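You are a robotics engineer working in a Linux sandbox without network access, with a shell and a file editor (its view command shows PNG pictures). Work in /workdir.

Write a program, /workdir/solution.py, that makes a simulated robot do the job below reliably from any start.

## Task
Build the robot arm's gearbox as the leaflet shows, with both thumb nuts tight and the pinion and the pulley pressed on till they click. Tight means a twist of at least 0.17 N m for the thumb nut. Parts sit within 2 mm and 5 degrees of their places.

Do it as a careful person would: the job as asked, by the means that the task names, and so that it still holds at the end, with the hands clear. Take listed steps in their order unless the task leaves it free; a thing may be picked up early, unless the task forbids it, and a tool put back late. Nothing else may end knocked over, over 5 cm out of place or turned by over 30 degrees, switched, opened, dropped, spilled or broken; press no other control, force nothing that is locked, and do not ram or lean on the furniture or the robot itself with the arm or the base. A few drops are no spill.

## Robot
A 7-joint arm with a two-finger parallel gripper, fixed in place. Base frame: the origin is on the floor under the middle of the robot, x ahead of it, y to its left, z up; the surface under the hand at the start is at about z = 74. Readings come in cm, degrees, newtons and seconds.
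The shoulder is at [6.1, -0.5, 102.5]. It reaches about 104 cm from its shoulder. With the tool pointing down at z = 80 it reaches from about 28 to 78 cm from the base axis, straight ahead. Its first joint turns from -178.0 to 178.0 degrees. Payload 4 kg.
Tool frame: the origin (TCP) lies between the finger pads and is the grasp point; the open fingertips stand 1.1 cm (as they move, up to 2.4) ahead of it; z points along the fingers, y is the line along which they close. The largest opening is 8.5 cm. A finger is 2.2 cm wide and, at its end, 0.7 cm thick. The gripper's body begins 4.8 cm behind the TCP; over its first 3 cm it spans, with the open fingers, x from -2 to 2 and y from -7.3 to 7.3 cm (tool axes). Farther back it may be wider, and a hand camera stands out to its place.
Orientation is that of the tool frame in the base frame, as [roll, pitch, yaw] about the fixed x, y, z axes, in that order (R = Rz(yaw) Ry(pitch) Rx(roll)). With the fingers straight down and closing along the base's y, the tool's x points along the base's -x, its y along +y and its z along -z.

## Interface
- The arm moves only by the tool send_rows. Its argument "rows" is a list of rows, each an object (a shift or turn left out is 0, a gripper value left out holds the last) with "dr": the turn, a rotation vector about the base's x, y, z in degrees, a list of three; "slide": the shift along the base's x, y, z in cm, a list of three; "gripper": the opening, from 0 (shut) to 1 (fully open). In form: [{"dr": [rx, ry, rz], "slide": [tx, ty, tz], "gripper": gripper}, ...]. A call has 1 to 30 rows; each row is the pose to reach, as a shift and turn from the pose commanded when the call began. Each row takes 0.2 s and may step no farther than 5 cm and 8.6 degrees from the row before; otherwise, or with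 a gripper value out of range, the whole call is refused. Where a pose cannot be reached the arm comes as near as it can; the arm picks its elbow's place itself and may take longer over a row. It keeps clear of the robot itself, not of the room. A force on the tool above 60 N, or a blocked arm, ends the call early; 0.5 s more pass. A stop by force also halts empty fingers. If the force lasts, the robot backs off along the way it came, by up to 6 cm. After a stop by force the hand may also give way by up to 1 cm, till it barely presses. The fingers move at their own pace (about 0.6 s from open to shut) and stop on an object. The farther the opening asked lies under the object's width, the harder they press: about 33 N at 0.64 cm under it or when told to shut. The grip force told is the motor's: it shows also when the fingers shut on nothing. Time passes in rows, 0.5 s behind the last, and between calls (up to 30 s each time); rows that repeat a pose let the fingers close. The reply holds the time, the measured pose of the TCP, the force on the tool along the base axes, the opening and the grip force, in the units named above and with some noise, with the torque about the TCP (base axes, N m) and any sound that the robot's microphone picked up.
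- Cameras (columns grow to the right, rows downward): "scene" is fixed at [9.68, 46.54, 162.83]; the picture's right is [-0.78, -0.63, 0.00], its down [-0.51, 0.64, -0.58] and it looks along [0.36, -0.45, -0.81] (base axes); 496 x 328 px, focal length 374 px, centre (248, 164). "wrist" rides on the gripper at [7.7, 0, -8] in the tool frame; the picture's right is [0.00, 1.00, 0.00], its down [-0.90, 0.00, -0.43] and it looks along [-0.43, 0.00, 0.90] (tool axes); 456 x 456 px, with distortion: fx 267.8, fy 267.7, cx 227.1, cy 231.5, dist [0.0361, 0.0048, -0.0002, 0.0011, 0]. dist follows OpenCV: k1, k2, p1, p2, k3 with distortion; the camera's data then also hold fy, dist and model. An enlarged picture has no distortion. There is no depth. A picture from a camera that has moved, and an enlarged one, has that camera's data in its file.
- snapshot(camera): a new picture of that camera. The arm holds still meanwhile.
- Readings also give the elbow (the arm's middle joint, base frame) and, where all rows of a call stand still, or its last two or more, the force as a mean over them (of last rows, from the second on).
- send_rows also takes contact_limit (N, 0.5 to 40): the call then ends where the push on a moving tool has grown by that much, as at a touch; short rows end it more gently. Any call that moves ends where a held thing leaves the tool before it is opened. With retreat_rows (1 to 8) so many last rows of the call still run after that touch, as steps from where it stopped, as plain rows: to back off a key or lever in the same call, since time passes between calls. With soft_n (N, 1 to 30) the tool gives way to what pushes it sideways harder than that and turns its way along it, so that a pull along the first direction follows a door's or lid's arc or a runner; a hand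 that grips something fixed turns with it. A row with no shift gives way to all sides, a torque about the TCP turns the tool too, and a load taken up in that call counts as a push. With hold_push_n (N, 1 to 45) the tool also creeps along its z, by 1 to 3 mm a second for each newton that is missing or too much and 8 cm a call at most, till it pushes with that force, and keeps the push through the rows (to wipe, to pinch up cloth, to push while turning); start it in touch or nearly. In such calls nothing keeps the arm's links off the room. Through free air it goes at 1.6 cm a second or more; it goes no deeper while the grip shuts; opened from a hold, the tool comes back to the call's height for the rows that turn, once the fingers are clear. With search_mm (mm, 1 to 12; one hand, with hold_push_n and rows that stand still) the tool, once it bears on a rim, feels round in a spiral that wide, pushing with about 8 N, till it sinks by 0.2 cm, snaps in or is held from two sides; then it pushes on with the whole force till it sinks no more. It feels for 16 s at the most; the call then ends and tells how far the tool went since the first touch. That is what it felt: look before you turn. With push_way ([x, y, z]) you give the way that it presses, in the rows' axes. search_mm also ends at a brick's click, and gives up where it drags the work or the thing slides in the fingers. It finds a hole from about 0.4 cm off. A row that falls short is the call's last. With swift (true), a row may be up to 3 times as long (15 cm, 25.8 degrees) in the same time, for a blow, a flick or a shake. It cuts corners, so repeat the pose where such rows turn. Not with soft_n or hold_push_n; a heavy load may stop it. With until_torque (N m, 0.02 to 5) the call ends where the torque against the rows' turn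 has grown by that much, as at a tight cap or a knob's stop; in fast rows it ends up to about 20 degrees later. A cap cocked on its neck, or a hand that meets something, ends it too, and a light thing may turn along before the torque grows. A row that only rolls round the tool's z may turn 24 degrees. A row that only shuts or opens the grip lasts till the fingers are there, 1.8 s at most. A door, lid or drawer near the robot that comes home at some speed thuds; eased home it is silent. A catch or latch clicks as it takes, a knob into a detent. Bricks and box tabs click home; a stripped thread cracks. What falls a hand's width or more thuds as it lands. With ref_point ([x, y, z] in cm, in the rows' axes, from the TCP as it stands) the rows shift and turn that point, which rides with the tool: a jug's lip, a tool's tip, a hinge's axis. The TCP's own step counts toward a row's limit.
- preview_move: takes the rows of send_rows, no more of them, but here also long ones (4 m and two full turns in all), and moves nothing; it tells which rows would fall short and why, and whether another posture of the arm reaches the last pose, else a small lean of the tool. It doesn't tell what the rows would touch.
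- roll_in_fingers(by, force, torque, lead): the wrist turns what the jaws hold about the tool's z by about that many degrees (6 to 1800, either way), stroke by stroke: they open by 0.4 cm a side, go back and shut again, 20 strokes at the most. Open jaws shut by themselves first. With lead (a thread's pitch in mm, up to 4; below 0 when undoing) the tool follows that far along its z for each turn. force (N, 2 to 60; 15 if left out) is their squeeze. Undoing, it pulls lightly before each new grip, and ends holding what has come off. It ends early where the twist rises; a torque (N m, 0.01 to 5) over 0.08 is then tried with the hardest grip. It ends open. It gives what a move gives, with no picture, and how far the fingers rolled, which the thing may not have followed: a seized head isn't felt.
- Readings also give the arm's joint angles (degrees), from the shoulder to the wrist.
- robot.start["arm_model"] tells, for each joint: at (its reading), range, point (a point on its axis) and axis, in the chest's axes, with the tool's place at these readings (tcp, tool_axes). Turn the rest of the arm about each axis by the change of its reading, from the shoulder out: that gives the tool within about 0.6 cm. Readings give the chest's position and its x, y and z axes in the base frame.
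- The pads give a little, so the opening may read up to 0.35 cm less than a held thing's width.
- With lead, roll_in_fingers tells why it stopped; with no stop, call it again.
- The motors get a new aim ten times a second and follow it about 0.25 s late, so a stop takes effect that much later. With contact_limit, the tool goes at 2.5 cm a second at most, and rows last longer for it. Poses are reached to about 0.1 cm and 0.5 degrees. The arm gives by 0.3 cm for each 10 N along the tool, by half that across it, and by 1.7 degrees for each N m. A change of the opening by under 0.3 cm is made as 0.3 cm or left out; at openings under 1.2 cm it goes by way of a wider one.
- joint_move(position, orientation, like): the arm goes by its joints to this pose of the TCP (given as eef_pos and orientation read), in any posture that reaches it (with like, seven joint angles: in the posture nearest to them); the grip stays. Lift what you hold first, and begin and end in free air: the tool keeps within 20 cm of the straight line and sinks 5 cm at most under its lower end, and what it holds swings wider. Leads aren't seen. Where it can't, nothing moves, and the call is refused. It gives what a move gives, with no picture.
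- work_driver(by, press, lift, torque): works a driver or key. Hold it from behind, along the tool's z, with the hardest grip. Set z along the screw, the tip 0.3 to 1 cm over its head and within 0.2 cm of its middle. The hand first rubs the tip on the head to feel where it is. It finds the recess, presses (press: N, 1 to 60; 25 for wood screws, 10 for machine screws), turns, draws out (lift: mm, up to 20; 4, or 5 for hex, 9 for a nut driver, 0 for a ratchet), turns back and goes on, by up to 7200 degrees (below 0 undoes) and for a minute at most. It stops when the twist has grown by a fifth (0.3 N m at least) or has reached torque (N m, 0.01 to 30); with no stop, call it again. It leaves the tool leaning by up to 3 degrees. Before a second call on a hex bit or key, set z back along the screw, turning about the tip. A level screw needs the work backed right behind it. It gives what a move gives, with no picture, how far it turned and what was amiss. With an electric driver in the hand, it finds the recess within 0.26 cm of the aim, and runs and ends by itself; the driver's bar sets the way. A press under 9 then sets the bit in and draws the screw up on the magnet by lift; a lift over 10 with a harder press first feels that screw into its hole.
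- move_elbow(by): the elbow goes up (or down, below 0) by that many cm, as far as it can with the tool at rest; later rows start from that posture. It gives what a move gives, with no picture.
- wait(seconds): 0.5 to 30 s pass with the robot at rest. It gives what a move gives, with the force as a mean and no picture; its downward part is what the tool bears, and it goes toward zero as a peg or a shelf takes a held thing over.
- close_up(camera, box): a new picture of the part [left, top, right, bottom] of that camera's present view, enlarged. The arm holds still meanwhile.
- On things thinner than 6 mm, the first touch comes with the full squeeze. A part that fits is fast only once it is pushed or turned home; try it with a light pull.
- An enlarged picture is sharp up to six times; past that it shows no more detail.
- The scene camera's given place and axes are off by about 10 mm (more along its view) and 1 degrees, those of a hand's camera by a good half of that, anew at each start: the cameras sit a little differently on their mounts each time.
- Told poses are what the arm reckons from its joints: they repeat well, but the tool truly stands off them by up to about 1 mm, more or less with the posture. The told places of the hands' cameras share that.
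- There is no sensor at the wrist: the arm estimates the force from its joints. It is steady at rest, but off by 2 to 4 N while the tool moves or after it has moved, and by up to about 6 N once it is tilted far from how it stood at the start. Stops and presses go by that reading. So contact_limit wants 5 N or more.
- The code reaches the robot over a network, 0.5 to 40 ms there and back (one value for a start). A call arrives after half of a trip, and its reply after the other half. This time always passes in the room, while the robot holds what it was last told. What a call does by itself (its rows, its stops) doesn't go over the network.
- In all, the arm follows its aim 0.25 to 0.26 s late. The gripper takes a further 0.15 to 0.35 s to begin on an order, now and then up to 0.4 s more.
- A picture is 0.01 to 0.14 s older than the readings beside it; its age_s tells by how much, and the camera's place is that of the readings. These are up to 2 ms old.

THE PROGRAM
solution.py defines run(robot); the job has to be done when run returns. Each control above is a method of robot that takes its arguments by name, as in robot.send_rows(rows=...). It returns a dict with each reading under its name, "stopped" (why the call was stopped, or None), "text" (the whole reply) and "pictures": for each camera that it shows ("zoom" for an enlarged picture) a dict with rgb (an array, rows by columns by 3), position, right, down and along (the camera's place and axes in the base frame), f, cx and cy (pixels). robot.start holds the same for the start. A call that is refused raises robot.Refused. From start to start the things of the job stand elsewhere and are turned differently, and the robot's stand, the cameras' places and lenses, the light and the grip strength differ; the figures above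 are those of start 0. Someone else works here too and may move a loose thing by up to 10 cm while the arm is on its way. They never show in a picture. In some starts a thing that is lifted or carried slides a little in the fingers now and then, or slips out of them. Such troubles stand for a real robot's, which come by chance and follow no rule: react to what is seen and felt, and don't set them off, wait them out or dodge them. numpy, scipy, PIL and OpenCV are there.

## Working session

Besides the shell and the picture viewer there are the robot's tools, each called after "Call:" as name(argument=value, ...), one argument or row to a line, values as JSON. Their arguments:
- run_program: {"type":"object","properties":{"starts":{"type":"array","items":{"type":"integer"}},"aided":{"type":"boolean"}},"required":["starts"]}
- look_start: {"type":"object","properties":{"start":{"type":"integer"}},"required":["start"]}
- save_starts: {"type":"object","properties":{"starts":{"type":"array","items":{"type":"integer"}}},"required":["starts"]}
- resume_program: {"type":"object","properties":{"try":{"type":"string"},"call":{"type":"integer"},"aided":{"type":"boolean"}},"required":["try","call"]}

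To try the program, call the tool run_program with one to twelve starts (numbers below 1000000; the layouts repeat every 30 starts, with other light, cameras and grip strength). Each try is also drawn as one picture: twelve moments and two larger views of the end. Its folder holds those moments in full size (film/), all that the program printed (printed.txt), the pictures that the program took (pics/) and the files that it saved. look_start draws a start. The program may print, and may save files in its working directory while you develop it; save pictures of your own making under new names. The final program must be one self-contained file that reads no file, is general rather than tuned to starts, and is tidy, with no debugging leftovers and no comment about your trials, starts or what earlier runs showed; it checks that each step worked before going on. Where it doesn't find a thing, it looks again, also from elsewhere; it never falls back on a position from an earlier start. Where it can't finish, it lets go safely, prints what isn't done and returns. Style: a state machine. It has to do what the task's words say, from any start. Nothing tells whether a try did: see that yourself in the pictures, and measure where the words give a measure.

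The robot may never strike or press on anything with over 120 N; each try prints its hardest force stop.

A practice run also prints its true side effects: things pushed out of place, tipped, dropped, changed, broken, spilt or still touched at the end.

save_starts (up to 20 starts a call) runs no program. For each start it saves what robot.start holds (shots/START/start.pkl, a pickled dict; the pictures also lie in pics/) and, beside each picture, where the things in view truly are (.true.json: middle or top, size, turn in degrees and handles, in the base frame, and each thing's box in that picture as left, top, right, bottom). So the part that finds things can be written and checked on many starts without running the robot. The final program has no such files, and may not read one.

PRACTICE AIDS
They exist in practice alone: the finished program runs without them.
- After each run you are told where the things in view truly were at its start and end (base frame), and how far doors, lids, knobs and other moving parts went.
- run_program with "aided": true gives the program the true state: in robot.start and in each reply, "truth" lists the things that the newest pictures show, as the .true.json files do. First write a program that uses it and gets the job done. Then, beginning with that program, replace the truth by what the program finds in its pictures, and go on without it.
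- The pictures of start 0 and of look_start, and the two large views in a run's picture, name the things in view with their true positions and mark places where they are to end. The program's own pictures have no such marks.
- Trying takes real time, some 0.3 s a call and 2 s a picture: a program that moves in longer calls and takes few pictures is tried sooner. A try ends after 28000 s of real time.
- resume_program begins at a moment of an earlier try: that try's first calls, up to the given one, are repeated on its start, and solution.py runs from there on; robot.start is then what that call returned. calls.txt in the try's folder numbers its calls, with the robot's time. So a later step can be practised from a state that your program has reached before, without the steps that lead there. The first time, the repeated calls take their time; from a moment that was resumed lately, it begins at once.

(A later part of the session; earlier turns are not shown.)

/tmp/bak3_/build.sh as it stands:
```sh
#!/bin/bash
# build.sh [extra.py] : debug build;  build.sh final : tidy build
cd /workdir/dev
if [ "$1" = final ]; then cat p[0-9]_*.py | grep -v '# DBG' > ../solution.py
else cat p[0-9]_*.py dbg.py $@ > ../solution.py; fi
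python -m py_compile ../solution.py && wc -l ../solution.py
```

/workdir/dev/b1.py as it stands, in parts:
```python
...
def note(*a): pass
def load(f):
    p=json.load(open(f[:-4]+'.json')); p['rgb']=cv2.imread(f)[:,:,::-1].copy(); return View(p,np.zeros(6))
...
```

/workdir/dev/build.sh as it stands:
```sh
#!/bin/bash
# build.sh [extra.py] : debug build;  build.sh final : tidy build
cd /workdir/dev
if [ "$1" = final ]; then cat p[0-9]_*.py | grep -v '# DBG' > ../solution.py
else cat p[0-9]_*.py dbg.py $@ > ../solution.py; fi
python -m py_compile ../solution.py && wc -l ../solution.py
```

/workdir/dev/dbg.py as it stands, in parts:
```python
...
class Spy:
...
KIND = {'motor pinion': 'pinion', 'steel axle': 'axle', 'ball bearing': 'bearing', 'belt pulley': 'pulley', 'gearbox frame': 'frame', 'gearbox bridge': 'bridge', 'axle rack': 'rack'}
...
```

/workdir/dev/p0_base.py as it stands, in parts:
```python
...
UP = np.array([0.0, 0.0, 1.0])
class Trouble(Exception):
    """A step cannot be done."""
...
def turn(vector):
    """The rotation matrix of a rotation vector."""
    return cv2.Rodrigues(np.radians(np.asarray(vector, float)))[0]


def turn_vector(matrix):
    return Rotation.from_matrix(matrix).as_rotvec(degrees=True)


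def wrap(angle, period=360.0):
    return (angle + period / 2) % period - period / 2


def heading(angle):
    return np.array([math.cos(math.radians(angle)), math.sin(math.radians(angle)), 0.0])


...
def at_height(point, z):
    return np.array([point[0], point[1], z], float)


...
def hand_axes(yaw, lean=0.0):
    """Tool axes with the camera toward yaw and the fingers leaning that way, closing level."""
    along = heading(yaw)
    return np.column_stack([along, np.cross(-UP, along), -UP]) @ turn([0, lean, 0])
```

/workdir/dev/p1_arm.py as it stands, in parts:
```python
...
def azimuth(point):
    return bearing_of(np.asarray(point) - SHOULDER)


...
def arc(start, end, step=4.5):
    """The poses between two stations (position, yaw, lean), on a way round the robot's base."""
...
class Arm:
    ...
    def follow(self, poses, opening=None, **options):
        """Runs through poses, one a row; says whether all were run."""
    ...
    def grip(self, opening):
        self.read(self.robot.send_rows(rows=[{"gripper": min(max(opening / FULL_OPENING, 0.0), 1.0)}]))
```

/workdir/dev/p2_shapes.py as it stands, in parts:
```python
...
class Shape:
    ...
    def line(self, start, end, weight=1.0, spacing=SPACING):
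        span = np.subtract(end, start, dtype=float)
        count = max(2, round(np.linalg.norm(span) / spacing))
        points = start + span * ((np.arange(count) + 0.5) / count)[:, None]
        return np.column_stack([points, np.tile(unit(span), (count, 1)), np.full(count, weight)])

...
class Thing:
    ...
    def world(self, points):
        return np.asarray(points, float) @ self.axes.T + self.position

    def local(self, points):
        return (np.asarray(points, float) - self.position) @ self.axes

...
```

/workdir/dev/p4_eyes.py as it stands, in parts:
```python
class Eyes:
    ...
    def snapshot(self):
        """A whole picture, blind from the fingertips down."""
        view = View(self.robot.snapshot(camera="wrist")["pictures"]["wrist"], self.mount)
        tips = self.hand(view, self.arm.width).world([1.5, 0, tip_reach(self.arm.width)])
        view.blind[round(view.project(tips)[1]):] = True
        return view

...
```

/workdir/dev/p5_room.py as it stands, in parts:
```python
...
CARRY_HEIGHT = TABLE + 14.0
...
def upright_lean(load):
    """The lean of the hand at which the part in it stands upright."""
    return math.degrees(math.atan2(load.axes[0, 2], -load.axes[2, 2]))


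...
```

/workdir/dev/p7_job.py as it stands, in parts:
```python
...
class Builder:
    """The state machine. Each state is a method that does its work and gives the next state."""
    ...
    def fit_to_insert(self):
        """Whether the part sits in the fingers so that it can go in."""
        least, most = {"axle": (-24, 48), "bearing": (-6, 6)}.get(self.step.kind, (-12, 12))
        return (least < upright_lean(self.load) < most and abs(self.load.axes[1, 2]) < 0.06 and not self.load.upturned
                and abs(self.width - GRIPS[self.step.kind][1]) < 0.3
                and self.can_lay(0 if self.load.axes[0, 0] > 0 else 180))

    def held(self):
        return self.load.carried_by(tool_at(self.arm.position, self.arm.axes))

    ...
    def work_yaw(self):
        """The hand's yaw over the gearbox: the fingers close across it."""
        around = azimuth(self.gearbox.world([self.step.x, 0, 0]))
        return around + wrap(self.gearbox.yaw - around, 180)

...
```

View /workdir/runs/047_start7/film.png

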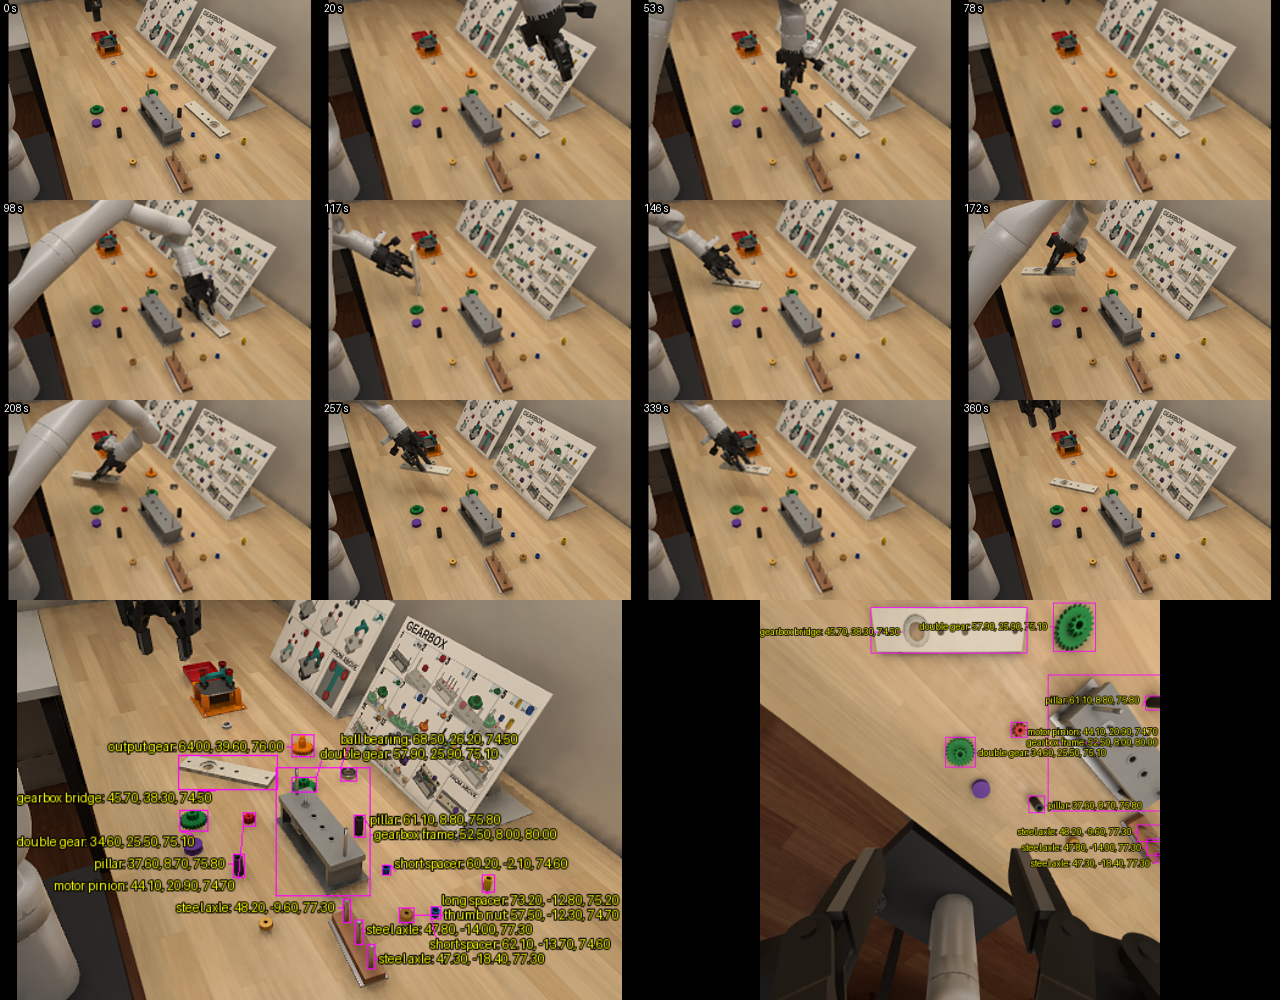

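```bash
cd /workdir/dev; cat > x12.py <<'E'

# ---- experiment: the whole job, with parts dropped on their way
class Test(Builder):
    def truth(self):
        T = self.robot.snapshot(camera='scene').get('truth', [])
        return [(t['centre'], t['tilt'], t['yaw']) for t in T if KIND.get(t['name'], t['name']) == self.step.kind]
    def aim(self):
        if not hasattr(self, 'left'):
            self.rng = np.random.default_rng(int(abs(self.robot.start['eef_pos'][0]) * 100) + SEED); self.left = dict(DROPS); self.dropped = False
        arm, rng, step = self.arm, self.rng, self.step
        if not self.fit_to_insert(): return self.set_down
        if self.dropped: note('RECOVERED', step.name, self.setbacks); self.dropped = False; self.setbacks = 0
        if not self.left.get(step.name): return Builder.aim(self)
        self.left[step.name] -= 1
        yaw = self.work_yaw() if step.kind != 'bridge' else self.gearbox.yaw + (0 if self.load.axes[0, 0] > 0 else 180)
        aside = 4.2 * heading(yaw + 90) * (step.kind == 'bridge')
        foot = at_height(self.gearbox.world([step.x, 0, 0]) + aside, CARRY_HEIGHT); lean = upright_lean(self.load)
        route = self.room.route(arm.station, (foot - hand_axes(yaw, lean) @ self.load.position, yaw, lean), arm.width, self.load)
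        poses, start = [], arm.station
        for end in route:
            poses += arc(start, end); start = (end[0], azimuth(end[0]) + wrap(end[1] - azimuth(end[0])), end[2])
        poses += [poses[-1]] * 2
        k = int(rng.integers(2, len(poses) + 1))
        if k > 4: arm.follow(poses[:k - 2])
        roll = rng.uniform(-1, 1) * ROLL
        tail = [(p, turn(a[:, 0] * roll * (i + 1) / 4) @ a) for i, (p, a) in enumerate((poses + [poses[-1]] * 4)[max(k - 2, 0) * (k > 4):][:4])]
        tail = [tail[0]] + [t for a, b in zip(tail, tail[1:]) for t in (((a[0] + b[0]) / 2, turn(turn_vector(b[1] @ a[1].T) / 2) @ a[1]), b)]
        try:
            arm.follow(tail[:3]); arm.follow(tail[3:], self.width + 1.5)
        except self.robot.Refused: arm.grip(self.width + 1.5)
        self.missed_at, self.load = self.held().middle, None
        arm.line(arm.aim + 2 * UP, hand_axes(arm.yaw)); arm.grip(0)
        note('DROP', step.name, k, len(poses), self.missed_at, self.gearbox.local(self.missed_at), self.truth())
        self.dropped = True; self.setbacks = 0
        raise Trouble('sabotage')
def run(robot):
    try: Test(Spy(robot)).run()
    except Exception: note(traceback.format_exc()); print('CRASH')
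SEED = 1; ROLL = 16; DROPS = {'bridge': 4}
E
./build.sh x12.py
```

```text
2394 ../solution.py
```

Call:
run_program(
  starts=[0,5,8,11,14,19],
  aided=true,
)

```text
start 0: the program ran to its end; ended at 2121 s after 802 calls; force stops 0; side effects: none; picture: runs/048_start0/film.png
truly, at the start (base frame, cm): gearbox frame middle [52.5, 3.0, 80.0], turned -90.0 degrees; steel axle middle [58.2, -18.2, 77.3], turned -86.0 degrees; steel axle middle [58.5, -22.6, 77.3], turned -86.0 degrees; steel axle middle [58.8, -27.0, 77.3], turned -86.0 degrees; double gear middle [41.6, 31.2, 75.1], turned -6.0 degrees; double gear middle [47.5, 20.3, 75.1], turned -110.0 degrees; output gear middle [51.6, 34.3, 76.0], turned 19.0 degrees; short spacer middle [67.8, -25.0, 74.6], turned -79.0 degrees; short spacer middle [47.9, -19.4, 74.6], turned 36.0 degrees; long spacer middle [40.4, -4.3, 75.2], turned 29.0 degrees; pillar middle [71.6, -16.4, 75.8], turned 15.0 degrees; pillar middle [52.8, -15.6, 75.8], turned 137.0 degrees; gearbox bridge middle [68.3, -0.6, 74.5], turned -84.0 degrees; ball bearing middle [50.9, 42.2, 74.5], turned 138.0 degrees; motor pinion middle [69.8, 29.9, 74.7], turned 38.0 degrees; thumb nut middle [56.2, 22.4, 74.7], turned -113.0 degrees
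truly, at the end (base frame, cm): gearbox frame middle [52.2, 2.3, 80.0], turned -87.0 degrees; steel axle middle [52.1, 4.5, 81.9], turned 46.0 degrees; steel axle middle [52.2, 1.1, 81.9], turned 45.0 degrees; double gear middle [52.2, 1.1, 82.6], turned 50.0 degrees; double gear middle [52.1, 4.5, 81.4], turned -57.0 degrees; output gear middle [52.4, -2.3, 84.7], turned -113.0 degrees; gearbox bridge middle [52.2, 2.3, 84.4], turned -87.0 degrees; ball bearing middle [52.4, -2.3, 84.9], turned 12.0 degrees; thumb nut middle [51.8, 11.5, 85.6], turned -55.0 degrees; thumb nut middle [52.6, -6.9, 85.6], turned -93.0 degrees; belt pulley middle [52.4, -2.3, 86.3], turned 12.0 degrees; axle rack middle [58.5, -22.6, 74.9], turned -86.0 degrees
truly, parts that move: motor shaft turns from 0 (shut) to 360 (open) degrees: 0 at the start, 0 to 0.2 on the way, 0.2 at the end
bridge: sabotage
bridge: the fingers could not get round the bridge
bridge: sabotage
bridge: the fingers could not get round the bridge
bridge: sabotage
bridge: the bridge is not where it was
bridge: the bridge is not where it was
bridge: the bridge is not where it was
bridge: sabotage
bridge: the hand has no way to its place
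bridge: the gearbox was not where it had been
The gearbox is built.

start 5: the program ran to its end; ended at 1477 s after 639 calls; force stops 0; side effects: none; picture: runs/048_start5/film.png
truly, at the start (base frame, cm): gearbox frame middle [48.0, 20.6, 80.0], turned 159.0 degrees; steel axle middle [54.2, 1.2, 77.3], turned -83.0 degrees; steel axle middle [54.7, -3.2, 77.3], turned -83.0 degrees; steel axle middle [55.2, -7.6, 77.3], turned -83.0 degrees; double gear middle [41.4, 34.4, 75.1], turned 20.0 degrees; double gear middle [63.3, 41.1, 75.1], turned -81.0 degrees; output gear middle [42.7, 57.0, 76.0], turned 149.0 degrees; short spacer middle [49.3, 32.3, 74.6], turned -152.0 degrees; short spacer middle [62.6, -19.8, 74.6], turned -86.0 degrees; long spacer middle [45.6, -8.3, 75.2], turned 22.0 degrees; pillar middle [69.3, 33.6, 75.8], turned -178.0 degrees; pillar middle [70.0, 1.4, 75.8], turned -172.0 degrees; gearbox bridge middle [71.9, 15.0, 74.5], turned -92.0 degrees; ball bearing middle [60.1, 55.9, 74.5], turned 36.0 degrees; motor pinion middle [53.6, 37.0, 74.7], turned -64.0 degrees; thumb nut middle [64.9, 5.2, 74.7], turned 91.0 degrees
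truly, at the end (base frame, cm): gearbox frame middle [48.0, 20.6, 80.0], turned 160.0 degrees; steel axle middle [50.1, 19.8, 81.9], turned -61.0 degrees; steel axle middle [46.9, 21.0, 81.9], turned -61.0 degrees; double gear middle [50.1, 19.8, 81.4], turned -65.0 degrees; double gear middle [46.9, 21.0, 82.6], turned -134.0 degrees; output gear middle [43.7, 22.2, 84.7], turned 71.0 degrees; pillar middle [56.6, 17.4, 82.0], turned 130.0 degrees; pillar middle [39.4, 23.8, 82.0], turned 108.0 degrees; gearbox bridge middle [48.0, 20.6, 84.4], turned 160.0 degrees; ball bearing middle [43.7, 22.2, 84.9], turned -35.0 degrees; motor pinion middle [53.3, 18.6, 81.0], turned -131.0 degrees; thumb nut middle [39.4, 23.8, 85.6], turned 45.0 degrees; thumb nut middle [56.6, 17.4, 85.6], turned 97.0 degrees; belt pulley middle [43.7, 22.2, 86.3], turned -95.0 degrees; axle rack middle [54.7, -3.2, 74.9], turned -83.0 degrees
truly, parts that move: motor shaft turns from 0 (shut) to 360 (open) degrees: -1 at the start, -1 to -1 on the way, -1 at the end
bridge: sabotage
bridge: sabotage
bridge: sabotage
bridge: sabotage
The gearbox is built.

start 8: the program ran to its end; ended at 2435 s after 963 calls; force stops 0; side effects: none; picture: runs/048_start8/film.png
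truly, at the start (base frame, cm): gearbox frame middle [48.4, 35.3, 80.0], turned 176.0 degrees; steel axle middle [54.7, -10.6, 77.3], turned -78.0 degrees; steel axle middle [55.6, -14.9, 77.3], turned -78.0 degrees; steel axle middle [56.5, -19.3, 77.3], turned -78.0 degrees; double gear middle [51.7, 13.2, 75.1], turned 157.0 degrees; double gear middle [34.5, 20.3, 75.1], turned -83.0 degrees; output gear middle [51.1, 3.4, 76.0], turned -75.0 degrees; short spacer middle [46.1, -7.8, 74.6], turned 144.0 degrees; short spacer middle [70.5, -12.7, 74.6], turned -2.0 degrees; long spacer middle [65.4, -19.3, 75.2], turned 134.0 degrees; pillar middle [49.5, -25.7, 75.8], turned -123.0 degrees; pillar middle [72.7, 1.4, 75.8], turned 99.0 degrees; gearbox bridge middle [62.3, 13.5, 74.5], turned -95.0 degrees; ball bearing middle [35.8, 5.7, 74.5], turned 112.0 degrees; motor pinion middle [71.6, 21.0, 74.7], turned 140.0 degrees; thumb nut middle [66.4, -7.9, 74.7], turned -15.0 degrees
truly, at the end (base frame, cm): gearbox frame middle [48.2, 35.1, 80.0], turned 175.0 degrees; steel axle middle [50.4, 34.9, 81.9], turned -43.0 degrees; steel axle middle [47.0, 35.3, 81.9], turned -56.0 degrees; double gear middle [47.0, 35.3, 82.6], turned 141.0 degrees; double gear middle [50.5, 34.9, 81.4], turned -110.0 degrees; output gear middle [43.6, 35.5, 84.7], turned -81.0 degrees; short spacer middle [50.4, 34.9, 83.2], turned 52.0 degrees; pillar middle [39.1, 35.9, 82.0], turned -96.0 degrees; pillar middle [57.4, 34.4, 82.0], turned -41.0 degrees; gearbox bridge middle [53.3, 28.9, 76.4], turned -172.0 degrees; ball bearing middle [35.8, 5.7, 74.5], turned 112.0 degrees; motor pinion middle [53.8, 34.6, 81.0], turned 103.0 degrees; thumb nut middle [66.4, -7.9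, 74.7], turned -15.0 degrees; thumb nut middle [50.6, -2.6, 74.7], turned 2.0 degrees; belt pulley middle [52.6, 22.8, 74.7], turned -41.0 degrees; motor shaft middle [53.8, 34.6, 80.9], turned to 1.0 degrees (shut 0.0, open 360.0)
truly, parts that move: motor shaft turns from 0 (shut) to 360 (open) degrees: 1 at the start, 1 to 1 on the way, 1 at the end
bridge: sabotage
bridge: the fingers could not get round the bridge
bridge: sabotage
bridge: sabotage
bridge: the bridge is nowhere to be seen
bridge: the bridge is nowhere to be seen
bridge: the bridge is nowhere to be seen
Not done: bridge, thumb nut 1, thumb nut 2, bearing, pulley

start 11: the program ran to its end; ended at 5302 s after 1781 calls; force stops 0; side effects: none; picture: runs/048_start11/film.png
truly, at the start (base frame, cm): gearbox frame middle [49.9, 12.8, 80.0], turned -19.0 degrees; steel axle middle [53.3, 0.6, 77.3], turned -97.0 degrees; steel axle middle [52.8, -3.8, 77.3], turned -97.0 degrees; steel axle middle [52.3, -8.1, 77.3], turned -97.0 degrees; double gear middle [48.3, 25.5, 75.1], turned 21.0 degrees; double gear middle [72.7, 30.7, 75.1], turned -19.0 degrees; output gear middle [68.7, 41.8, 76.0], turned -169.0 degrees; short spacer middle [65.2, 2.3, 74.6], turned -30.0 degrees; short spacer middle [45.7, -19.0, 74.6], turned 83.0 degrees; long spacer middle [61.6, -2.1, 75.2], turned -55.0 degrees; pillar middle [66.0, 18.8, 75.8], turned -122.0 degrees; pillar middle [62.5, -13.8, 75.8], turned 162.0 degrees; gearbox bridge middle [70.9, 0.8, 74.5], turned -85.0 degrees; ball bearing middle [72.9, 22.3, 74.5], turned -119.0 degrees; motor pinion middle [64.8, 27.5, 74.7], turned 101.0 degrees; thumb nut middle [42.0, -1.7, 74.7], turned -50.0 degrees
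truly, at the end (base frame, cm): 
bridge: sabotage
bridge: sabotage
bridge: sabotage
bridge: sabotage
bridge: the fingers could not get round the bridge
bridge: the fingers could not get round the bridge
bridge: the fingers could not get round the bridge
bridge: the fingers could not get round the bridge
bridge: the fingers could not get round the bridge
bridge: the fingers could not get round the bridge
bridge: the fingers could not get round the bridge
bridge: the fingers could not get round the bridge
bridge: the fingers could not get round the bridge
bridge: the fingers could not get round the bridge
bridge: the fingers could not get round the bridge
bridge: the fingers could not get round the bridge
bridge: the fingers could not get round the bridge
bridge: the fingers could not get round the bridge
Not done: bridge, thumb nut 1, thumb nut 2, bearing, pulley

start 14: the program ran to its end; ended at 1592 s after 663 calls; force stops 0; side effects: none; picture: runs/048_start14/film.png
truly, at the start (base frame, cm): gearbox frame middle [47.7, 15.2, 80.0], turned 126.0 degrees; steel axle middle [63.0, 3.1, 77.3], turned -91.0 degrees; steel axle middle [62.9, -1.3, 77.3], turned -91.0 degrees; steel axle middle [62.9, -5.7, 77.3], turned -91.0 degrees; double gear middle [67.1, 54.5, 75.1], turned -107.0 degrees; double gear middle [59.4, 48.1, 75.1], turned -175.0 degrees; output gear middle [38.5, 33.3, 76.0], turned 157.0 degrees; short spacer middle [72.5, -5.2, 74.6], turned -18.0 degrees; long spacer middle [36.8, -4.6, 75.2], turned 76.0 degrees; pillar middle [43.6, -2.5, 75.8], turned 46.0 degrees; pillar middle [69.5, 2.4, 75.8], turned -154.0 degrees; gearbox bridge middle [65.7, 19.6, 74.5], turned -90.0 degrees; ball bearing middle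 [67.0, 36.2, 74.5], turned 151.0 degrees; motor pinion middle [60.1, 29.7, 74.7], turned 157.0 degrees; thumb nut middle [70.7, -8.9, 74.7], turned -92.0 degrees; thumb nut middle [55.5, -2.9, 74.7], turned 136.0 degrees
truly, at the end (base frame, cm): gearbox frame middle [47.7, 15.2, 80.0], turned 126.0 degrees; steel axle middle [49.0, 13.4, 81.9], turned 170.0 degrees; steel axle middle [47.0, 16.2, 81.9], turned -94.0 degrees; double gear middle [47.0, 16.2, 82.6], turned 166.0 degrees; double gear middle [49.0, 13.4, 81.4], turned 97.0 degrees; output gear middle [45.0, 18.9, 84.7], turned 49.0 degrees; pillar middle [53.1, 7.7, 82.0], turned 1.0 degrees; pillar middle [42.3, 22.6, 82.0], turned -175.0 degrees; gearbox bridge middle [47.7, 15.2, 84.4], turned 126.0 degrees; ball bearing middle [45.0, 18.9, 84.9], turned 66.0 degrees; motor pinion middle [51.0, 10.6, 81.0], turned 89.0 degrees; thumb nut middle [42.3, 22.6, 85.6], turned -157.0 degrees; thumb nut middle [53.1, 7.7, 85.6], turned 69.0 degrees; belt pulley middle [45.0, 18.9, 86.3], turned 82.0 degrees; axle rack middle [62.9, -1.3, 74.9], turned -90.0 degrees
bridge: sabotage
bridge: sabotage
bridge: sabotage
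bridge: sabotage
bridge: the fingers could not get round the bridge
The gearbox is built.

start 19: the program ran to its end; ended at 1517 s after 630 calls; force stops 0; side effects: none; picture: runs/048_start19/film.png
truly, at the start (base frame, cm): gearbox frame middle [57.5, 18.0, 80.0], turned -90.0 degrees; steel axle middle [59.6, -2.6, 77.3], turned -85.0 degrees; steel axle middle [60.0, -7.0, 77.3], turned -85.0 degrees; steel axle middle [60.4, -11.3, 77.3], turned -85.0 degrees; double gear middle [43.0, 12.4, 75.1], turned 106.0 degrees; double gear middle [60.6, 42.0, 75.1], turned -1.0 degrees; output gear middle [73.2, 29.8, 76.0], turned -73.0 degrees; short spacer middle [50.3, 15.4, 74.6], turned -96.0 degrees; short spacer middle [65.3, -1.7, 74.6], turned -71.0 degrees; long spacer middle [70.7, -4.5, 75.2], turned -77.0 degrees; pillar middle [57.7, 3.5, 75.8], turned 115.0 degrees; pillar middle [77.4, 17.2, 75.8], turned 102.0 degrees; gearbox bridge middle [71.3, 13.1, 74.5], turned -90.0 degrees; ball bearing middle [45.9, 21.5, 74.5], turned 5.0 degrees; motor pinion middle [41.9, 32.0, 74.7], turned -11.0 degrees; thumb nut middle [69.1, -9.9, 74.7], turned 21.0 degrees
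truly, at the end (base frame, cm): gearbox frame middle [57.5, 18.0, 80.0], turned -90.0 degrees; steel axle middle [57.5, 20.2, 81.9], turned 46.0 degrees; steel axle middle [57.5, 16.8, 81.9], turned 48.0 degrees; double gear middle [57.5, 20.2, 81.4], turned 165.0 degrees; double gear middle [57.5, 16.9, 82.7], turned 59.0 degrees; output gear middle [57.5, 13.4, 84.7], turned -1.0 degrees; pillar middle [57.5, 27.2, 82.0], turned -86.0 degrees; gearbox bridge middle [57.6, 18.0, 84.4], turned -90.0 degrees; ball bearing middle [57.6, 13.4, 84.9], turned 36.0 degrees; thumb nut middle [57.4, 27.2, 85.6], turned 102.0 degrees; thumb nut middle [57.6, 8.8, 85.6], turned 133.0 degrees; belt pulley middle [57.6, 13.4, 86.3], turned 170.0 degrees; axle rack middle [59.9, -7.0, 74.9], turned -85.0 degrees
truly, parts that move: motor shaft turns from 0 (shut) to 360 (open) degrees: -0.5 at the start, -0.5 to -0.5 on the way, -0.5 at the end
bridge: sabotage
bridge: sabotage
bridge: sabotage
bridge: the fingers could not get round the bridge
bridge: sabotage
The gearbox is built.
```

```bash
cd /workdir; for s in 0 5 8 11 14 19; do echo == $s; grep -E "DROP|RECOVERED|stood|TROUBLE|rim |EXCEPTION|shove " runs/048_start$s/log.txt | grep -v "sabotage\|-- shove" | cut -c1-200 | head -40; done
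```

```text
== 0
[310] rim 0.57 0.72
[321] DROP bridge 9 9 [57.26  3.05 88.58] [ 0.02  4.58 14.57] []
[333] shove [61.6   2.97 77.39] 3.06 0 [2.5 0.  0. ]
[338] TROUBLE the fingers could not get round the bridge None T [([63.9, 3.0, 74.5], 180, [0.1, 11.2, 0.5])]
[354] rim 0.03 0.73
[363] stood [64.17  0.02 84.48] 0.06 90.16 [-0.2 -0.6  2.4] [-31.2  60.8 -21.3  62.3 -23.7  75.4 -62.2]
[378] rim 0.65 0.73
[383] RECOVERED bridge 3
[389] DROP bridge 9 10 [48.24  3.12 88.56] [-0.06 -4.43 14.55] [([44.0, 3.0, 74.5], 180, -91.0)]
[401] shove [44.12  3.1  77.36] 44.67 0 [-2.5  0.   0. ]
[406] TROUBLE the fingers could not get round the bridge None T [([41.6, 3.1, 74.5], 180, [-0.0, -11.1, 0.5])]
[422] rim 0.02 0.73
[437] rim 0.09 0.77
[446] stood [64.1  -0.05 84.44] 0.04 89.98 [-2.4  0.3  0.9] [34.1 60.3 27.7 63.9 18.7 73.7 65.9]
[461] rim 0.62 0.73
[466] RECOVERED bridge 4
[472] DROP bridge 14 30 [55.59  2.22 88.54] [ 0.85  2.91 14.53] [([65.6, 2.4, 77.6], 18, 180.0)]
[486] rim 0.11 0.12
[486] TROUBLE the bridge is not where it was None T [([65.6, 2.4, 77.6], 18, [0.7, 12.9, 3.6])]
[509] rim 0.06 0.08
[509] TROUBLE the bridge is not where it was None T [([65.6, 2.4, 77.6], 18, [0.7, 12.9, 3.6])]
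[543] rim 0.14 0.11
[543] TROUBLE the bridge is not where it was None T [([65.6, 2.4, 77.6], 18, [0.7, 12.9, 3.6])]
[625] rim 0.61 0.69
[630] RECOVERED bridge 4
[635] DROP bridge 4 19 [64.31  2.66 91.61] [ 0.41 11.63 17.6 ] [([65.8, 3.0, 74.9], 2, -178.0)]
[649] rim 0.63 0.71
[654] RECOVERED bridge 1
[654] TROUBLE the hand has no way to its place None T [([65.7, 3.0, 78.0], 2)]
[668] rim 0.66 0.74
[683] TROUBLE the gearbox was not where it had been None T [([47.4, -12.2, 108.1], 16)]
== 5
[305] rim 0.61 0.67
[315] DROP bridge 4 21 [70.47 15.81 88.69] [-22.66  -3.74  14.7 ] []
[329] rim 0.06 0.74
[338] stood [ 61.87 -15.97  84.42] 0.01 89.98 [-1.7  1.5 -1.4] [14.5 68.9 35.3 45.   6.5 91.3 64. ]
[353] rim 0.65 0.69
[358] RECOVERED bridge 2
[364] DROP bridge 16 19 [49.33 24.1  88.48] [ 0.05 -3.87 14.48] [([51.9, 30.6, 74.5], 180, 164.0)]
[379] rim 0.04 0.71
[389] stood [40.9  38.63 84.44] 0.02 90.06 [ 0.   1.7 -0.4] [ 13.3  65.8 -28.4  59.1 -15.8  86.9 -54.7]
[404] rim 0.57 0.68
[410] RECOVERED bridge 2
[416] DROP bridge 28 28 [49.34 23.91 88.59] [-0.03 -3.7  14.6 ] []
[430] rim 0.07 0.73
[439] stood [38.87 36.41 84.42] 0.01 89.95 [ 0.4  2.  -0.2] [ 15.1  66.1 -37.2  57.5  -0.3  91.5 -53.1]
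[453] rim 0.61 0.68
[458] RECOVERED bridge 2
[463] DROP bridge 2 11 [42.65 40.1  88.61] [ 12.03 -16.4   14.62] [([38.7, 41.5, 74.5], 180, 147.0)]
[478] rim 0.06 0.74
[487] stood [38.89 36.46 84.39] -0.01 89.94 [-0.8  2.3  0. ] [ 19.3  63.3 -25.   57.9  -9.8  92.  -47. ]
[501] rim 0.59 0.69
[506] RECOVERED bridge 2
== 8
[309] rim 0.69 0.77
[320] DROP bridge 5 18 [59.48 22.81 88.57] [-12.05  11.49  14.49] []
[334] shove [57.51 21.22 77.49] 22.43 0 [ 3.9  -2.25  0.  ]
[339] TROUBLE the fingers could not get round the bridge None T []
[355] rim 0.11 0.75
[366] stood [51.12  9.61 84.44] 0.04 90.08 [-3.2 -1.1  0.2] [-21.4  65.1 -29.8  61.7  -8.8  92.7 -46.8]
[382] rim 0.68 0.77
[387] RECOVERED bridge 3
[393] DROP bridge 9 17 [54.09 31.64 88.58] [-5.99  3.11 14.5 ] [([55.8, 25.3, 75.7], 8, -135.0)]
[408] rim 0.72 0.79
[432] rim 0.70 0.78
[437] RECOVERED bridge 2
[443] DROP bridge 12 20 [52.99 33.03 88.49] [-4.79  1.81 14.4 ] [([53.3, 28.9, 76.4], 62, -172.0)]
[642] TROUBLE the bridge is nowhere to be seen None T [([53.3, 28.9, 76.4], 62, [-5.4, 5.9, 2.3])]
[796] TROUBLE the bridge is nowhere to be seen None T [([53.3, 28.9, 76.4], 62, [-5.4, 5.9, 2.3])]
[962] TROUBLE the bridge is nowhere to be seen None T [([53.3, 28.9, 76.4], 62, [-5.4, 5.9, 2.3])]
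== 11
[305] rim 0.74 0.79
[316] DROP bridge 5 15 [63.27  9.73 88.63] [13.6   1.55 14.6 ] [([66.3, 6.2, 74.5], 0, -73.0)]
[329] rim 0.73 0.77
[334] RECOVERED bridge 1
[340] DROP bridge 6 14 [57.22 13.67 88.53] [ 6.59  3.25 14.49] [([64.5, 15.8, 74.5], 0, -28.0)]
[353] rim 0.76 0.79
[369] rim 0.75 0.79
[374] RECOVERED bridge 2
[379] DROP bridge 3 12 [47.37 34.7  88.6 ] [-9.71 19.8  14.57] [([46.3, 38.5, 74.5], 0, -44.0)]
[395] rim 0.77 0.79
[400] RECOVERED bridge 1
[406] DROP bridge 9 12 [51.28 16.52 88.6 ] [ 0.03  3.96 14.57] []
[417] TROUBLE the fingers could not get round the bridge None T []
[429] TROUBLE the fingers could not get round the bridge None T []
[439] TROUBLE the fingers could not get round the bridge None T []
[449] TROUBLE the fingers could not get round the bridge None T []
[459] TROUBLE the fingers could not get round the bridge None T []
[469] TROUBLE the fingers could not get round the bridge None T []
[480] TROUBLE the fingers could not get round the bridge None T []
[665] TROUBLE the fingers could not get round the bridge None T []
[860] TROUBLE the fingers could not get round the bridge None T []
[1043] TROUBLE the fingers could not get round the bridge None T []
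[1228] TROUBLE the fingers could not get round the bridge None T []
[1413] TROUBLE the fingers could not get round the bridge None T []
[1597] TROUBLE the fingers could not get round the bridge None T []
[1780] TROUBLE the fingers could not get round the bridge None T []
== 14
[317] rim 0.66 0.77
[328] DROP bridge 7 26 [61.71 18.87 88.66] [ -5.2  -13.5   14.62] [([62.3, 20.0, 74.5], 0, -130.0)]
[341] rim 0.66 0.77
[346] RECOVERED bridge 1
[352] DROP bridge 5 20 [59.12 19.59 88.59] [ -3.11 -11.81  14.55] [([63.0, 17.7, 74.9], 178, -149.0)]
[365] rim 0.08 0.80
[381] rim 0.07 0.77
[390] stood [ 49.39 -23.01  84.44] 0.04 90.05 [ 0.6 -0.9  0.9] [17.8 63.2 51.3 72.9 -4.5 77.5 69. ]
[405] rim 0.74 0.79
[410] RECOVERED bridge 3
[417] DROP bridge 39 40 [44.71 13.09 88.58] [-0.02  3.69 14.55] [([38.5, 9.6, 74.5], 180, 118.0)]
[433] rim 0.09 0.77
[449] rim 0.06 0.77
[458] stood [ 49.37 -23.04  84.44] 0.04 89.89 [ 1.6 -1.6 -0.9] [15.8 61.3 45.9 72.8  0.  77.4 65.4]
[471] rim 0.66 0.77
[476] RECOVERED bridge 3
[482] DROP bridge 19 21 [51.15 17.73 88.51] [ 0.02 -4.25 14.47] []
[495] shove [54.89 20.47 77.39] 22.76 0 [ 3.9  -2.25  0.  ]
[500] TROUBLE the fingers could not get round the bridge None T [([58.7, 18.2, 74.5], 180, [-4.0, -10.7, 0.5])]
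[515] rim 0.14 0.77
[525] stood [ 48.18 -18.68  84.43] 0.03 90.07 [ 0.3  1.2 -2.2] [-60.9  63.8 -40.8  66.1   1.7  86.8 -54.2]
[538] rim 0.80 0.81
[543] RECOVERED bridge 3
== 19
[323] rim 0.67 0.77
[334] DROP bridge 6 11 [53.29 18.01 88.56] [-0.06 -4.16 14.58] [([68.1, 17.2, 74.5], 180, -73.0)]
[348] rim 0.07 0.75
[357] stood [ 43.71 -13.68  84.39] -0.01 89.92 [-1.7 -0.2  2. ] [ 25.4  43.6  23.2 103.   27.2  59.6  45.8]
[370] rim 0.69 0.75
[375] RECOVERED bridge 2
[381] DROP bridge 6 26 [ 57.52 -21.07  88.52] [39.04 -0.2  14.54] [([57.6, -24.8, 74.5], 0, 6.0)]
[397] rim 0.82 0.80
[402] RECOVERED bridge 1
[408] DROP bridge 18 19 [61.6  17.99 88.53] [ 0.    4.14 14.55] [([66.1, 17.2, 74.5], 180, -89.0)]
[421] shove [66.13 17.1  77.35] 15.90 0 [3.9  2.25 0.  ]
[426] TROUBLE the fingers could not get round the bridge None T []
[441] rim 0.08 0.75
[450] stood [46.12 -0.06 84.46] 0.05 89.70 [-1.1  0.7 -0.1] [ 45.1  43.5  23.  103.2  27.2  59.4  45.8]
[465] rim 0.66 0.76
[471] RECOVERED bridge 3
[477] DROP bridge 13 26 [63.19 -3.29 88.58] [21.3   5.59 14.61] [([63.9, -7.6, 76.2], 3, -22.0)]
[491] rim 0.74 0.76
[496] RECOVERED bridge 1
```

```bash
cd /workdir; ls; ls dev; wc -l dev/p*.py solution.py; cat dev/build.sh
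```

```text
__pycache__
dev
k.py
lay.py
pics
runs
shots
solution.py
start0
V0.pkl
b1.py
b2.py
bak1
bak2
bak3
bak4
bak5
bak6
bak7
build.sh
c1.py
c2.py
cal.pkl
d0.py
d1.py
dbg.py
e1.py
e2.py
e3.py
e4.py
e5.py
ed.py
f1.py
f2.py
f3.py
final_v1.py
final_v2.py
final_v3.py
g1.py
g2.py
k1.py
m1.py
mont.py
p0_base.py
p1_arm.py
p2_shapes.py
p3_vision.py
p4_eyes.py
p5_room.py
p6_survey.py
p7_job.py
sk.py
t1.py
t10.py
t11.py
t12.py
t2.py
t3.py
t4.py
t5.py
t6.py
t7.py
t8.py
t9.py
tl.py
x1.py
x10.py
x11.py
x12.py
x2.py
x3.py
x4.py
x5.py
x6.py
x7.py
x8.py
x9.py
xlib.py
y1.py
y2.py
y3.py
y5.py
y6.py
y7.py
y8.py
y9.py
z1.py
z2.py
z3.py
z4.py
z5.py
z6.py
z7.py
    66 dev/p0_base.py
   188 dev/p1_arm.py
   359 dev/p2_shapes.py
   306 dev/p3_vision.py
    64 dev/p4_eyes.py
   275 dev/p5_room.py
   315 dev/p6_survey.py
   722 dev/p7_job.py
  2394 solution.py
  4689 total
#!/bin/bash
# build.sh [extra.py] : debug build;  build.sh final : tidy build
cd /workdir/dev
if [ "$1" = final ]; then cat p[0-9]_*.py | grep -v '# DBG' > ../solution.py
else cat p[0-9]_*.py dbg.py $@ > ../solution.py; fi
python -m py_compile ../solution.py && wc -l ../solution.py
```

```bash
cd /workdir/dev; cat p0_base.py p1_arm.py
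```

```text
"""Builds the gearbox of the leaflet with the wrist camera and a parallel gripper.

Lengths are in cm, angles in degrees and forces in newtons, in the robot's base frame.
"""
import copy
import itertools
import math
import re
from dataclasses import dataclass, field, replace
from functools import cached_property, lru_cache
from typing import NamedTuple

import cv2
import numpy as np
from scipy.optimize import least_squares
from scipy.spatial.transform import Rotation

TABLE = 74.0
UP = np.array([0.0, 0.0, 1.0])


class Trouble(Exception):
    """A step cannot be done."""


# ---------------------------------------------------------------- geometry

def turn(vector):
    """The rotation matrix of a rotation vector."""
    return cv2.Rodrigues(np.radians(np.asarray(vector, float)))[0]


def turn_vector(matrix):
    return Rotation.from_matrix(matrix).as_rotvec(degrees=True)


def wrap(angle, period=360.0):
    return (angle + period / 2) % period - period / 2


def heading(angle):
    return np.array([math.cos(math.radians(angle)), math.sin(math.radians(angle)), 0.0])


def bearing_of(vector):
    return math.degrees(math.atan2(vector[1], vector[0]))


def at_height(point, z):
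    return np.array([point[0], point[1], z], float)


def apart(a, b):
    """The distance of two points as seen from above."""
    return math.hypot(a[0] - b[0], a[1] - b[1])


def unit(vector):
    return vector / np.linalg.norm(vector, axis=-1, keepdims=True)


def hand_axes(yaw, lean=0.0):
    """Tool axes with the camera toward yaw and the fingers leaning that way, closing level."""
    along = heading(yaw)
    return np.column_stack([along, np.cross(-UP, along), -UP]) @ turn([0, lean, 0])


# ---------------------------------------------------------------- the arm

SHOULDER = np.array([6.1, 0.0, 102.5])
UPPER_ARM, FOREARM, HAND_LENGTH = 42.08, 31.43, 30.95
FULL_OPENING = 8.5


def azimuth(point):
    return bearing_of(np.asarray(point) - SHOULDER)


def tip_reach(opening):
    """How far the fingertips stand ahead of the TCP."""
    return float(np.interp(opening, [0, 1.7, 2.6, 3.8, 5.1, 6.8, 8.5],
                           [2.38, 2.42, 2.39, 2.29, 2.08, 1.66, 1.09]))


def posture(position, axes, leeway=0.0):
    """Joint angles with the elbow up for this pose, or None if it is not well within reach."""
    span = position - HAND_LENGTH * axes[:, 2] - SHOULDER
    length = np.linalg.norm(span)
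    if not 26 - leeway < length < 72.3 + leeway or math.hypot(span[0], span[1]) < 16 - leeway:
        return None
    swing = bearing_of(span)
    rise = math.asin(span[2] / length) + math.acos(
        (UPPER_ARM ** 2 + length ** 2 - FOREARM ** 2) / (2 * UPPER_ARM * length))
    upper = math.cos(rise) * heading(swing) + math.sin(rise) * UP
    fore = unit(span - UPPER_ARM * upper)
    side = heading(swing + 90)
    wrist = np.column_stack([np.cross(side, fore), side, fore]).T @ axes
    joints = np.array([swing, 90 - math.degrees(rise), 0.0, math.degrees(math.acos(upper @ fore)),
                       -bearing_of(wrist[:, 2]), math.degrees(math.acos(np.clip(wrist[2, 2], -1, 1))),
                       wrap(180 - math.degrees(math.atan2(wrist[2, 1], -wrist[2, 0])))])
    free = (abs(joints[4]) < 80 + 15 * leeway and 8 - 5 * leeway < joints[5] < 113 + 3 * leeway
            and abs(joints[6]) < 158 + 12 * leeway)
    return joints if free else None


def within_reach(point, yaw, lean, limit=99.0):
    """The station at this point, drawn toward the robot as far as its reach or the limit asks."""
    for out in np.arange(min(apart(point, SHOULDER), limit), 20.0, -0.5):
        place = at_height(SHOULDER + out * heading(azimuth(point)), point[2])
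        if posture(place, hand_axes(yaw, lean)) is not None:
            return place, yaw, lean
    return np.asarray(point, float), yaw, lean


def arc(start, end, step=4.5):
    """The poses between two stations (position, yaw, lean), on a way round the robot's base."""
    first, last = (np.array([azimuth(point), apart(point, SHOULDER), point[2], yaw, lean])
                   for point, yaw, lean in (start, end))
    last[3] = last[0] + wrap(last[3] - last[0])
    change = last - first
    length = np.linalg.norm([math.radians(change[0]) * max(first[1], last[1]), change[1], change[2]])
    count = max(1, math.ceil(max(length, 0.6 * math.hypot(change[3], change[4])) / step))
    stations = first + change * np.linspace(0, 1, count + 1)[1:, None]
    return [(at_height(SHOULDER + out * heading(around), z), hand_axes(yaw, lean))
            for around, out, z, yaw, lean in stations]


class Arm:
    """Moves the hand to absolute poses and keeps the latest readings."""

    def __init__(self, robot):
        self.robot = robot
        self.clicks = 0
        self.read(robot.start)
        self.aim, self.aim_axes = self.position.copy(), self.axes.copy()

    def read(self, reply):
        self.reply = reply
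        self.position = np.array(reply["eef_pos"], float)
        self.axes = Rotation.from_euler("xyz", reply["orientation"], degrees=True).as_matrix()
        self.force = np.array(reply["force"], float)  # DBG
        self.width = reply["width"]
        self.joints = np.array(reply["joint angles"], float)
        self.stopped = reply["stopped"]
        self.clicks += bool(re.search(r"heard:.*(snap|click)", reply["text"]))

    @property
    def yaw(self):
        """The way the camera side points, counted so that the wrist never passes its stop."""
        middle = self.joints[0] + self.joints[6]
        return middle + wrap(bearing_of(self.axes[:, 1]) + 90 - middle)

    @property
    def lean(self):
        return math.degrees(math.atan2(self.axes[2, 0], -self.axes[2, 2]))

    @property
    def station(self):
        return self.aim, self.yaw, self.lean

    @property
    def twisted(self):
        """Whether the wrist has flipped out of the posture."""
        return abs(self.joints[4]) > 110 or self.joints[5] < -10

    def trust_readings(self, share=1.0):
        """Draws the pose believed to be commanded toward the measured one."""
        self.aim = self.aim + share * (self.position - self.aim)
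        self.aim_axes = turn(share * turn_vector(self.axes @ self.aim_axes.T)) @ self.aim_axes

    def follow(self, poses, opening=None, **options):
        """Runs through poses, one a row; says whether all were run."""
        while poses:
            batch, poses = poses[:30], poses[30:]
            rows = []
            for position, axes in batch:
                rows.append({"slide": (position - self.aim).tolist(),
                             "dr": turn_vector(axes @ self.aim_axes.T).tolist()})
                if opening is not None:
                    rows[-1]["gripper"] = min(max(opening / FULL_OPENING, 0.0), 1.0)
            self.read(self.robot.send_rows(rows=rows, **options))
            if "out of reach" in self.reply["text"]:
                self.trust_readings()
                return False
            if self.stopped:
                line = batch[-1][0] - self.aim
                gone = (self.position - self.aim) @ line / max(line @ line, 1e-9)
                self.aim = self.aim + gone * line
                if np.linalg.norm(self.aim - self.position) > 0.3:
                    self.aim = self.position.copy()
                if np.linalg.norm(turn_vector(batch[-1][1] @ self.aim_axes.T)) > 1.0:
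                    self.aim_axes = self.axes.copy()
                return False
            self.aim, self.aim_axes = batch[-1]
        return True

    def line(self, position, axes=None, step=4.5, opening=None, **options):
        """A straight move with the shortest turn."""
        axes = self.aim_axes if axes is None else axes
        shift, twist = np.asarray(position, float) - self.aim, turn_vector(axes @ self.aim_axes.T)
        count = max(1, math.ceil(np.linalg.norm(shift) / step), math.ceil(np.linalg.norm(twist) / 8))
        return self.follow([(self.aim + shift * k / count, turn(twist * k / count) @ self.aim_axes)
                            for k in range(1, count + 1)], opening, **options)

    def swing(self, stations, opening=None):
        """A move through free air, by way of stations (position, yaw, lean)."""
        poses, start = [], self.station
        for end in stations:
            if np.linalg.norm(end[0] - start[0]) + abs(wrap(end[1] - start[1])) + abs(end[2] - start[2]) > 0.5:
                poses += arc(start, end)
                poses.append(poses[-1])
                start = (end[0], azimuth(end[0]) + wrap(end[1] - azimuth(end[0])), end[2])
        poses[-1:] = [(end[0], hand_axes(*end[1:]))]
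        parts = math.ceil(len(poses) / 24)
        done = all(self.follow(poses[len(poses) * k // parts:len(poses) * (k + 1) // parts], opening)
                   for k in range(parts))
        self.trust_readings(0.3 if np.linalg.norm(self.position - self.aim) < 0.3 else 0.0)
        return done

    def unfold(self, position, yaw, lean):
        """Takes up the elbow-up posture that all later moves keep."""
        axes = hand_axes(yaw, lean)
        self.read(self.robot.joint_move(
            position=np.asarray(position, float).tolist(), like=posture(position, axes).tolist(),
            orientation=Rotation.from_matrix(axes).as_euler("xyz", degrees=True).tolist()))
        self.trust_readings()

    def lift_elbow(self):
        """Brings back an elbow that has wandered aside."""
        if abs(self.joints[2]) > 30:
            note("ELBOW", self.joints)  # DBG
            self.read(self.robot.move_elbow(by=30))
            note("     ", self.joints, self.position - self.aim, self.stopped)  # DBG

    def push(self, force, rows=10, **options):
        """Bears down with a force."""
        self.read(self.robot.send_rows(rows=[{}] * rows, hold_push_n=force, **options))
        self.trust_readings()

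    def screw(self, angle, twist):
        """Rolls what is between the fingers down its thread; says whether the twist, in N m, was reached."""
        self.read(self.robot.roll_in_fingers(by=angle, force=15, torque=twist, lead=1.0))
        self.trust_readings()
        return "torque" in (self.stopped or "")

    def rise(self, height, step=1.0):
        done = self.line(self.aim + height * UP, step=step)
        if np.linalg.norm(self.position - self.aim) > 0.2:
            self.trust_readings()
        return done

    def grip(self, opening):
        self.read(self.robot.send_rows(rows=[{"gripper": min(max(opening / FULL_OPENING, 0.0), 1.0)}]))
```

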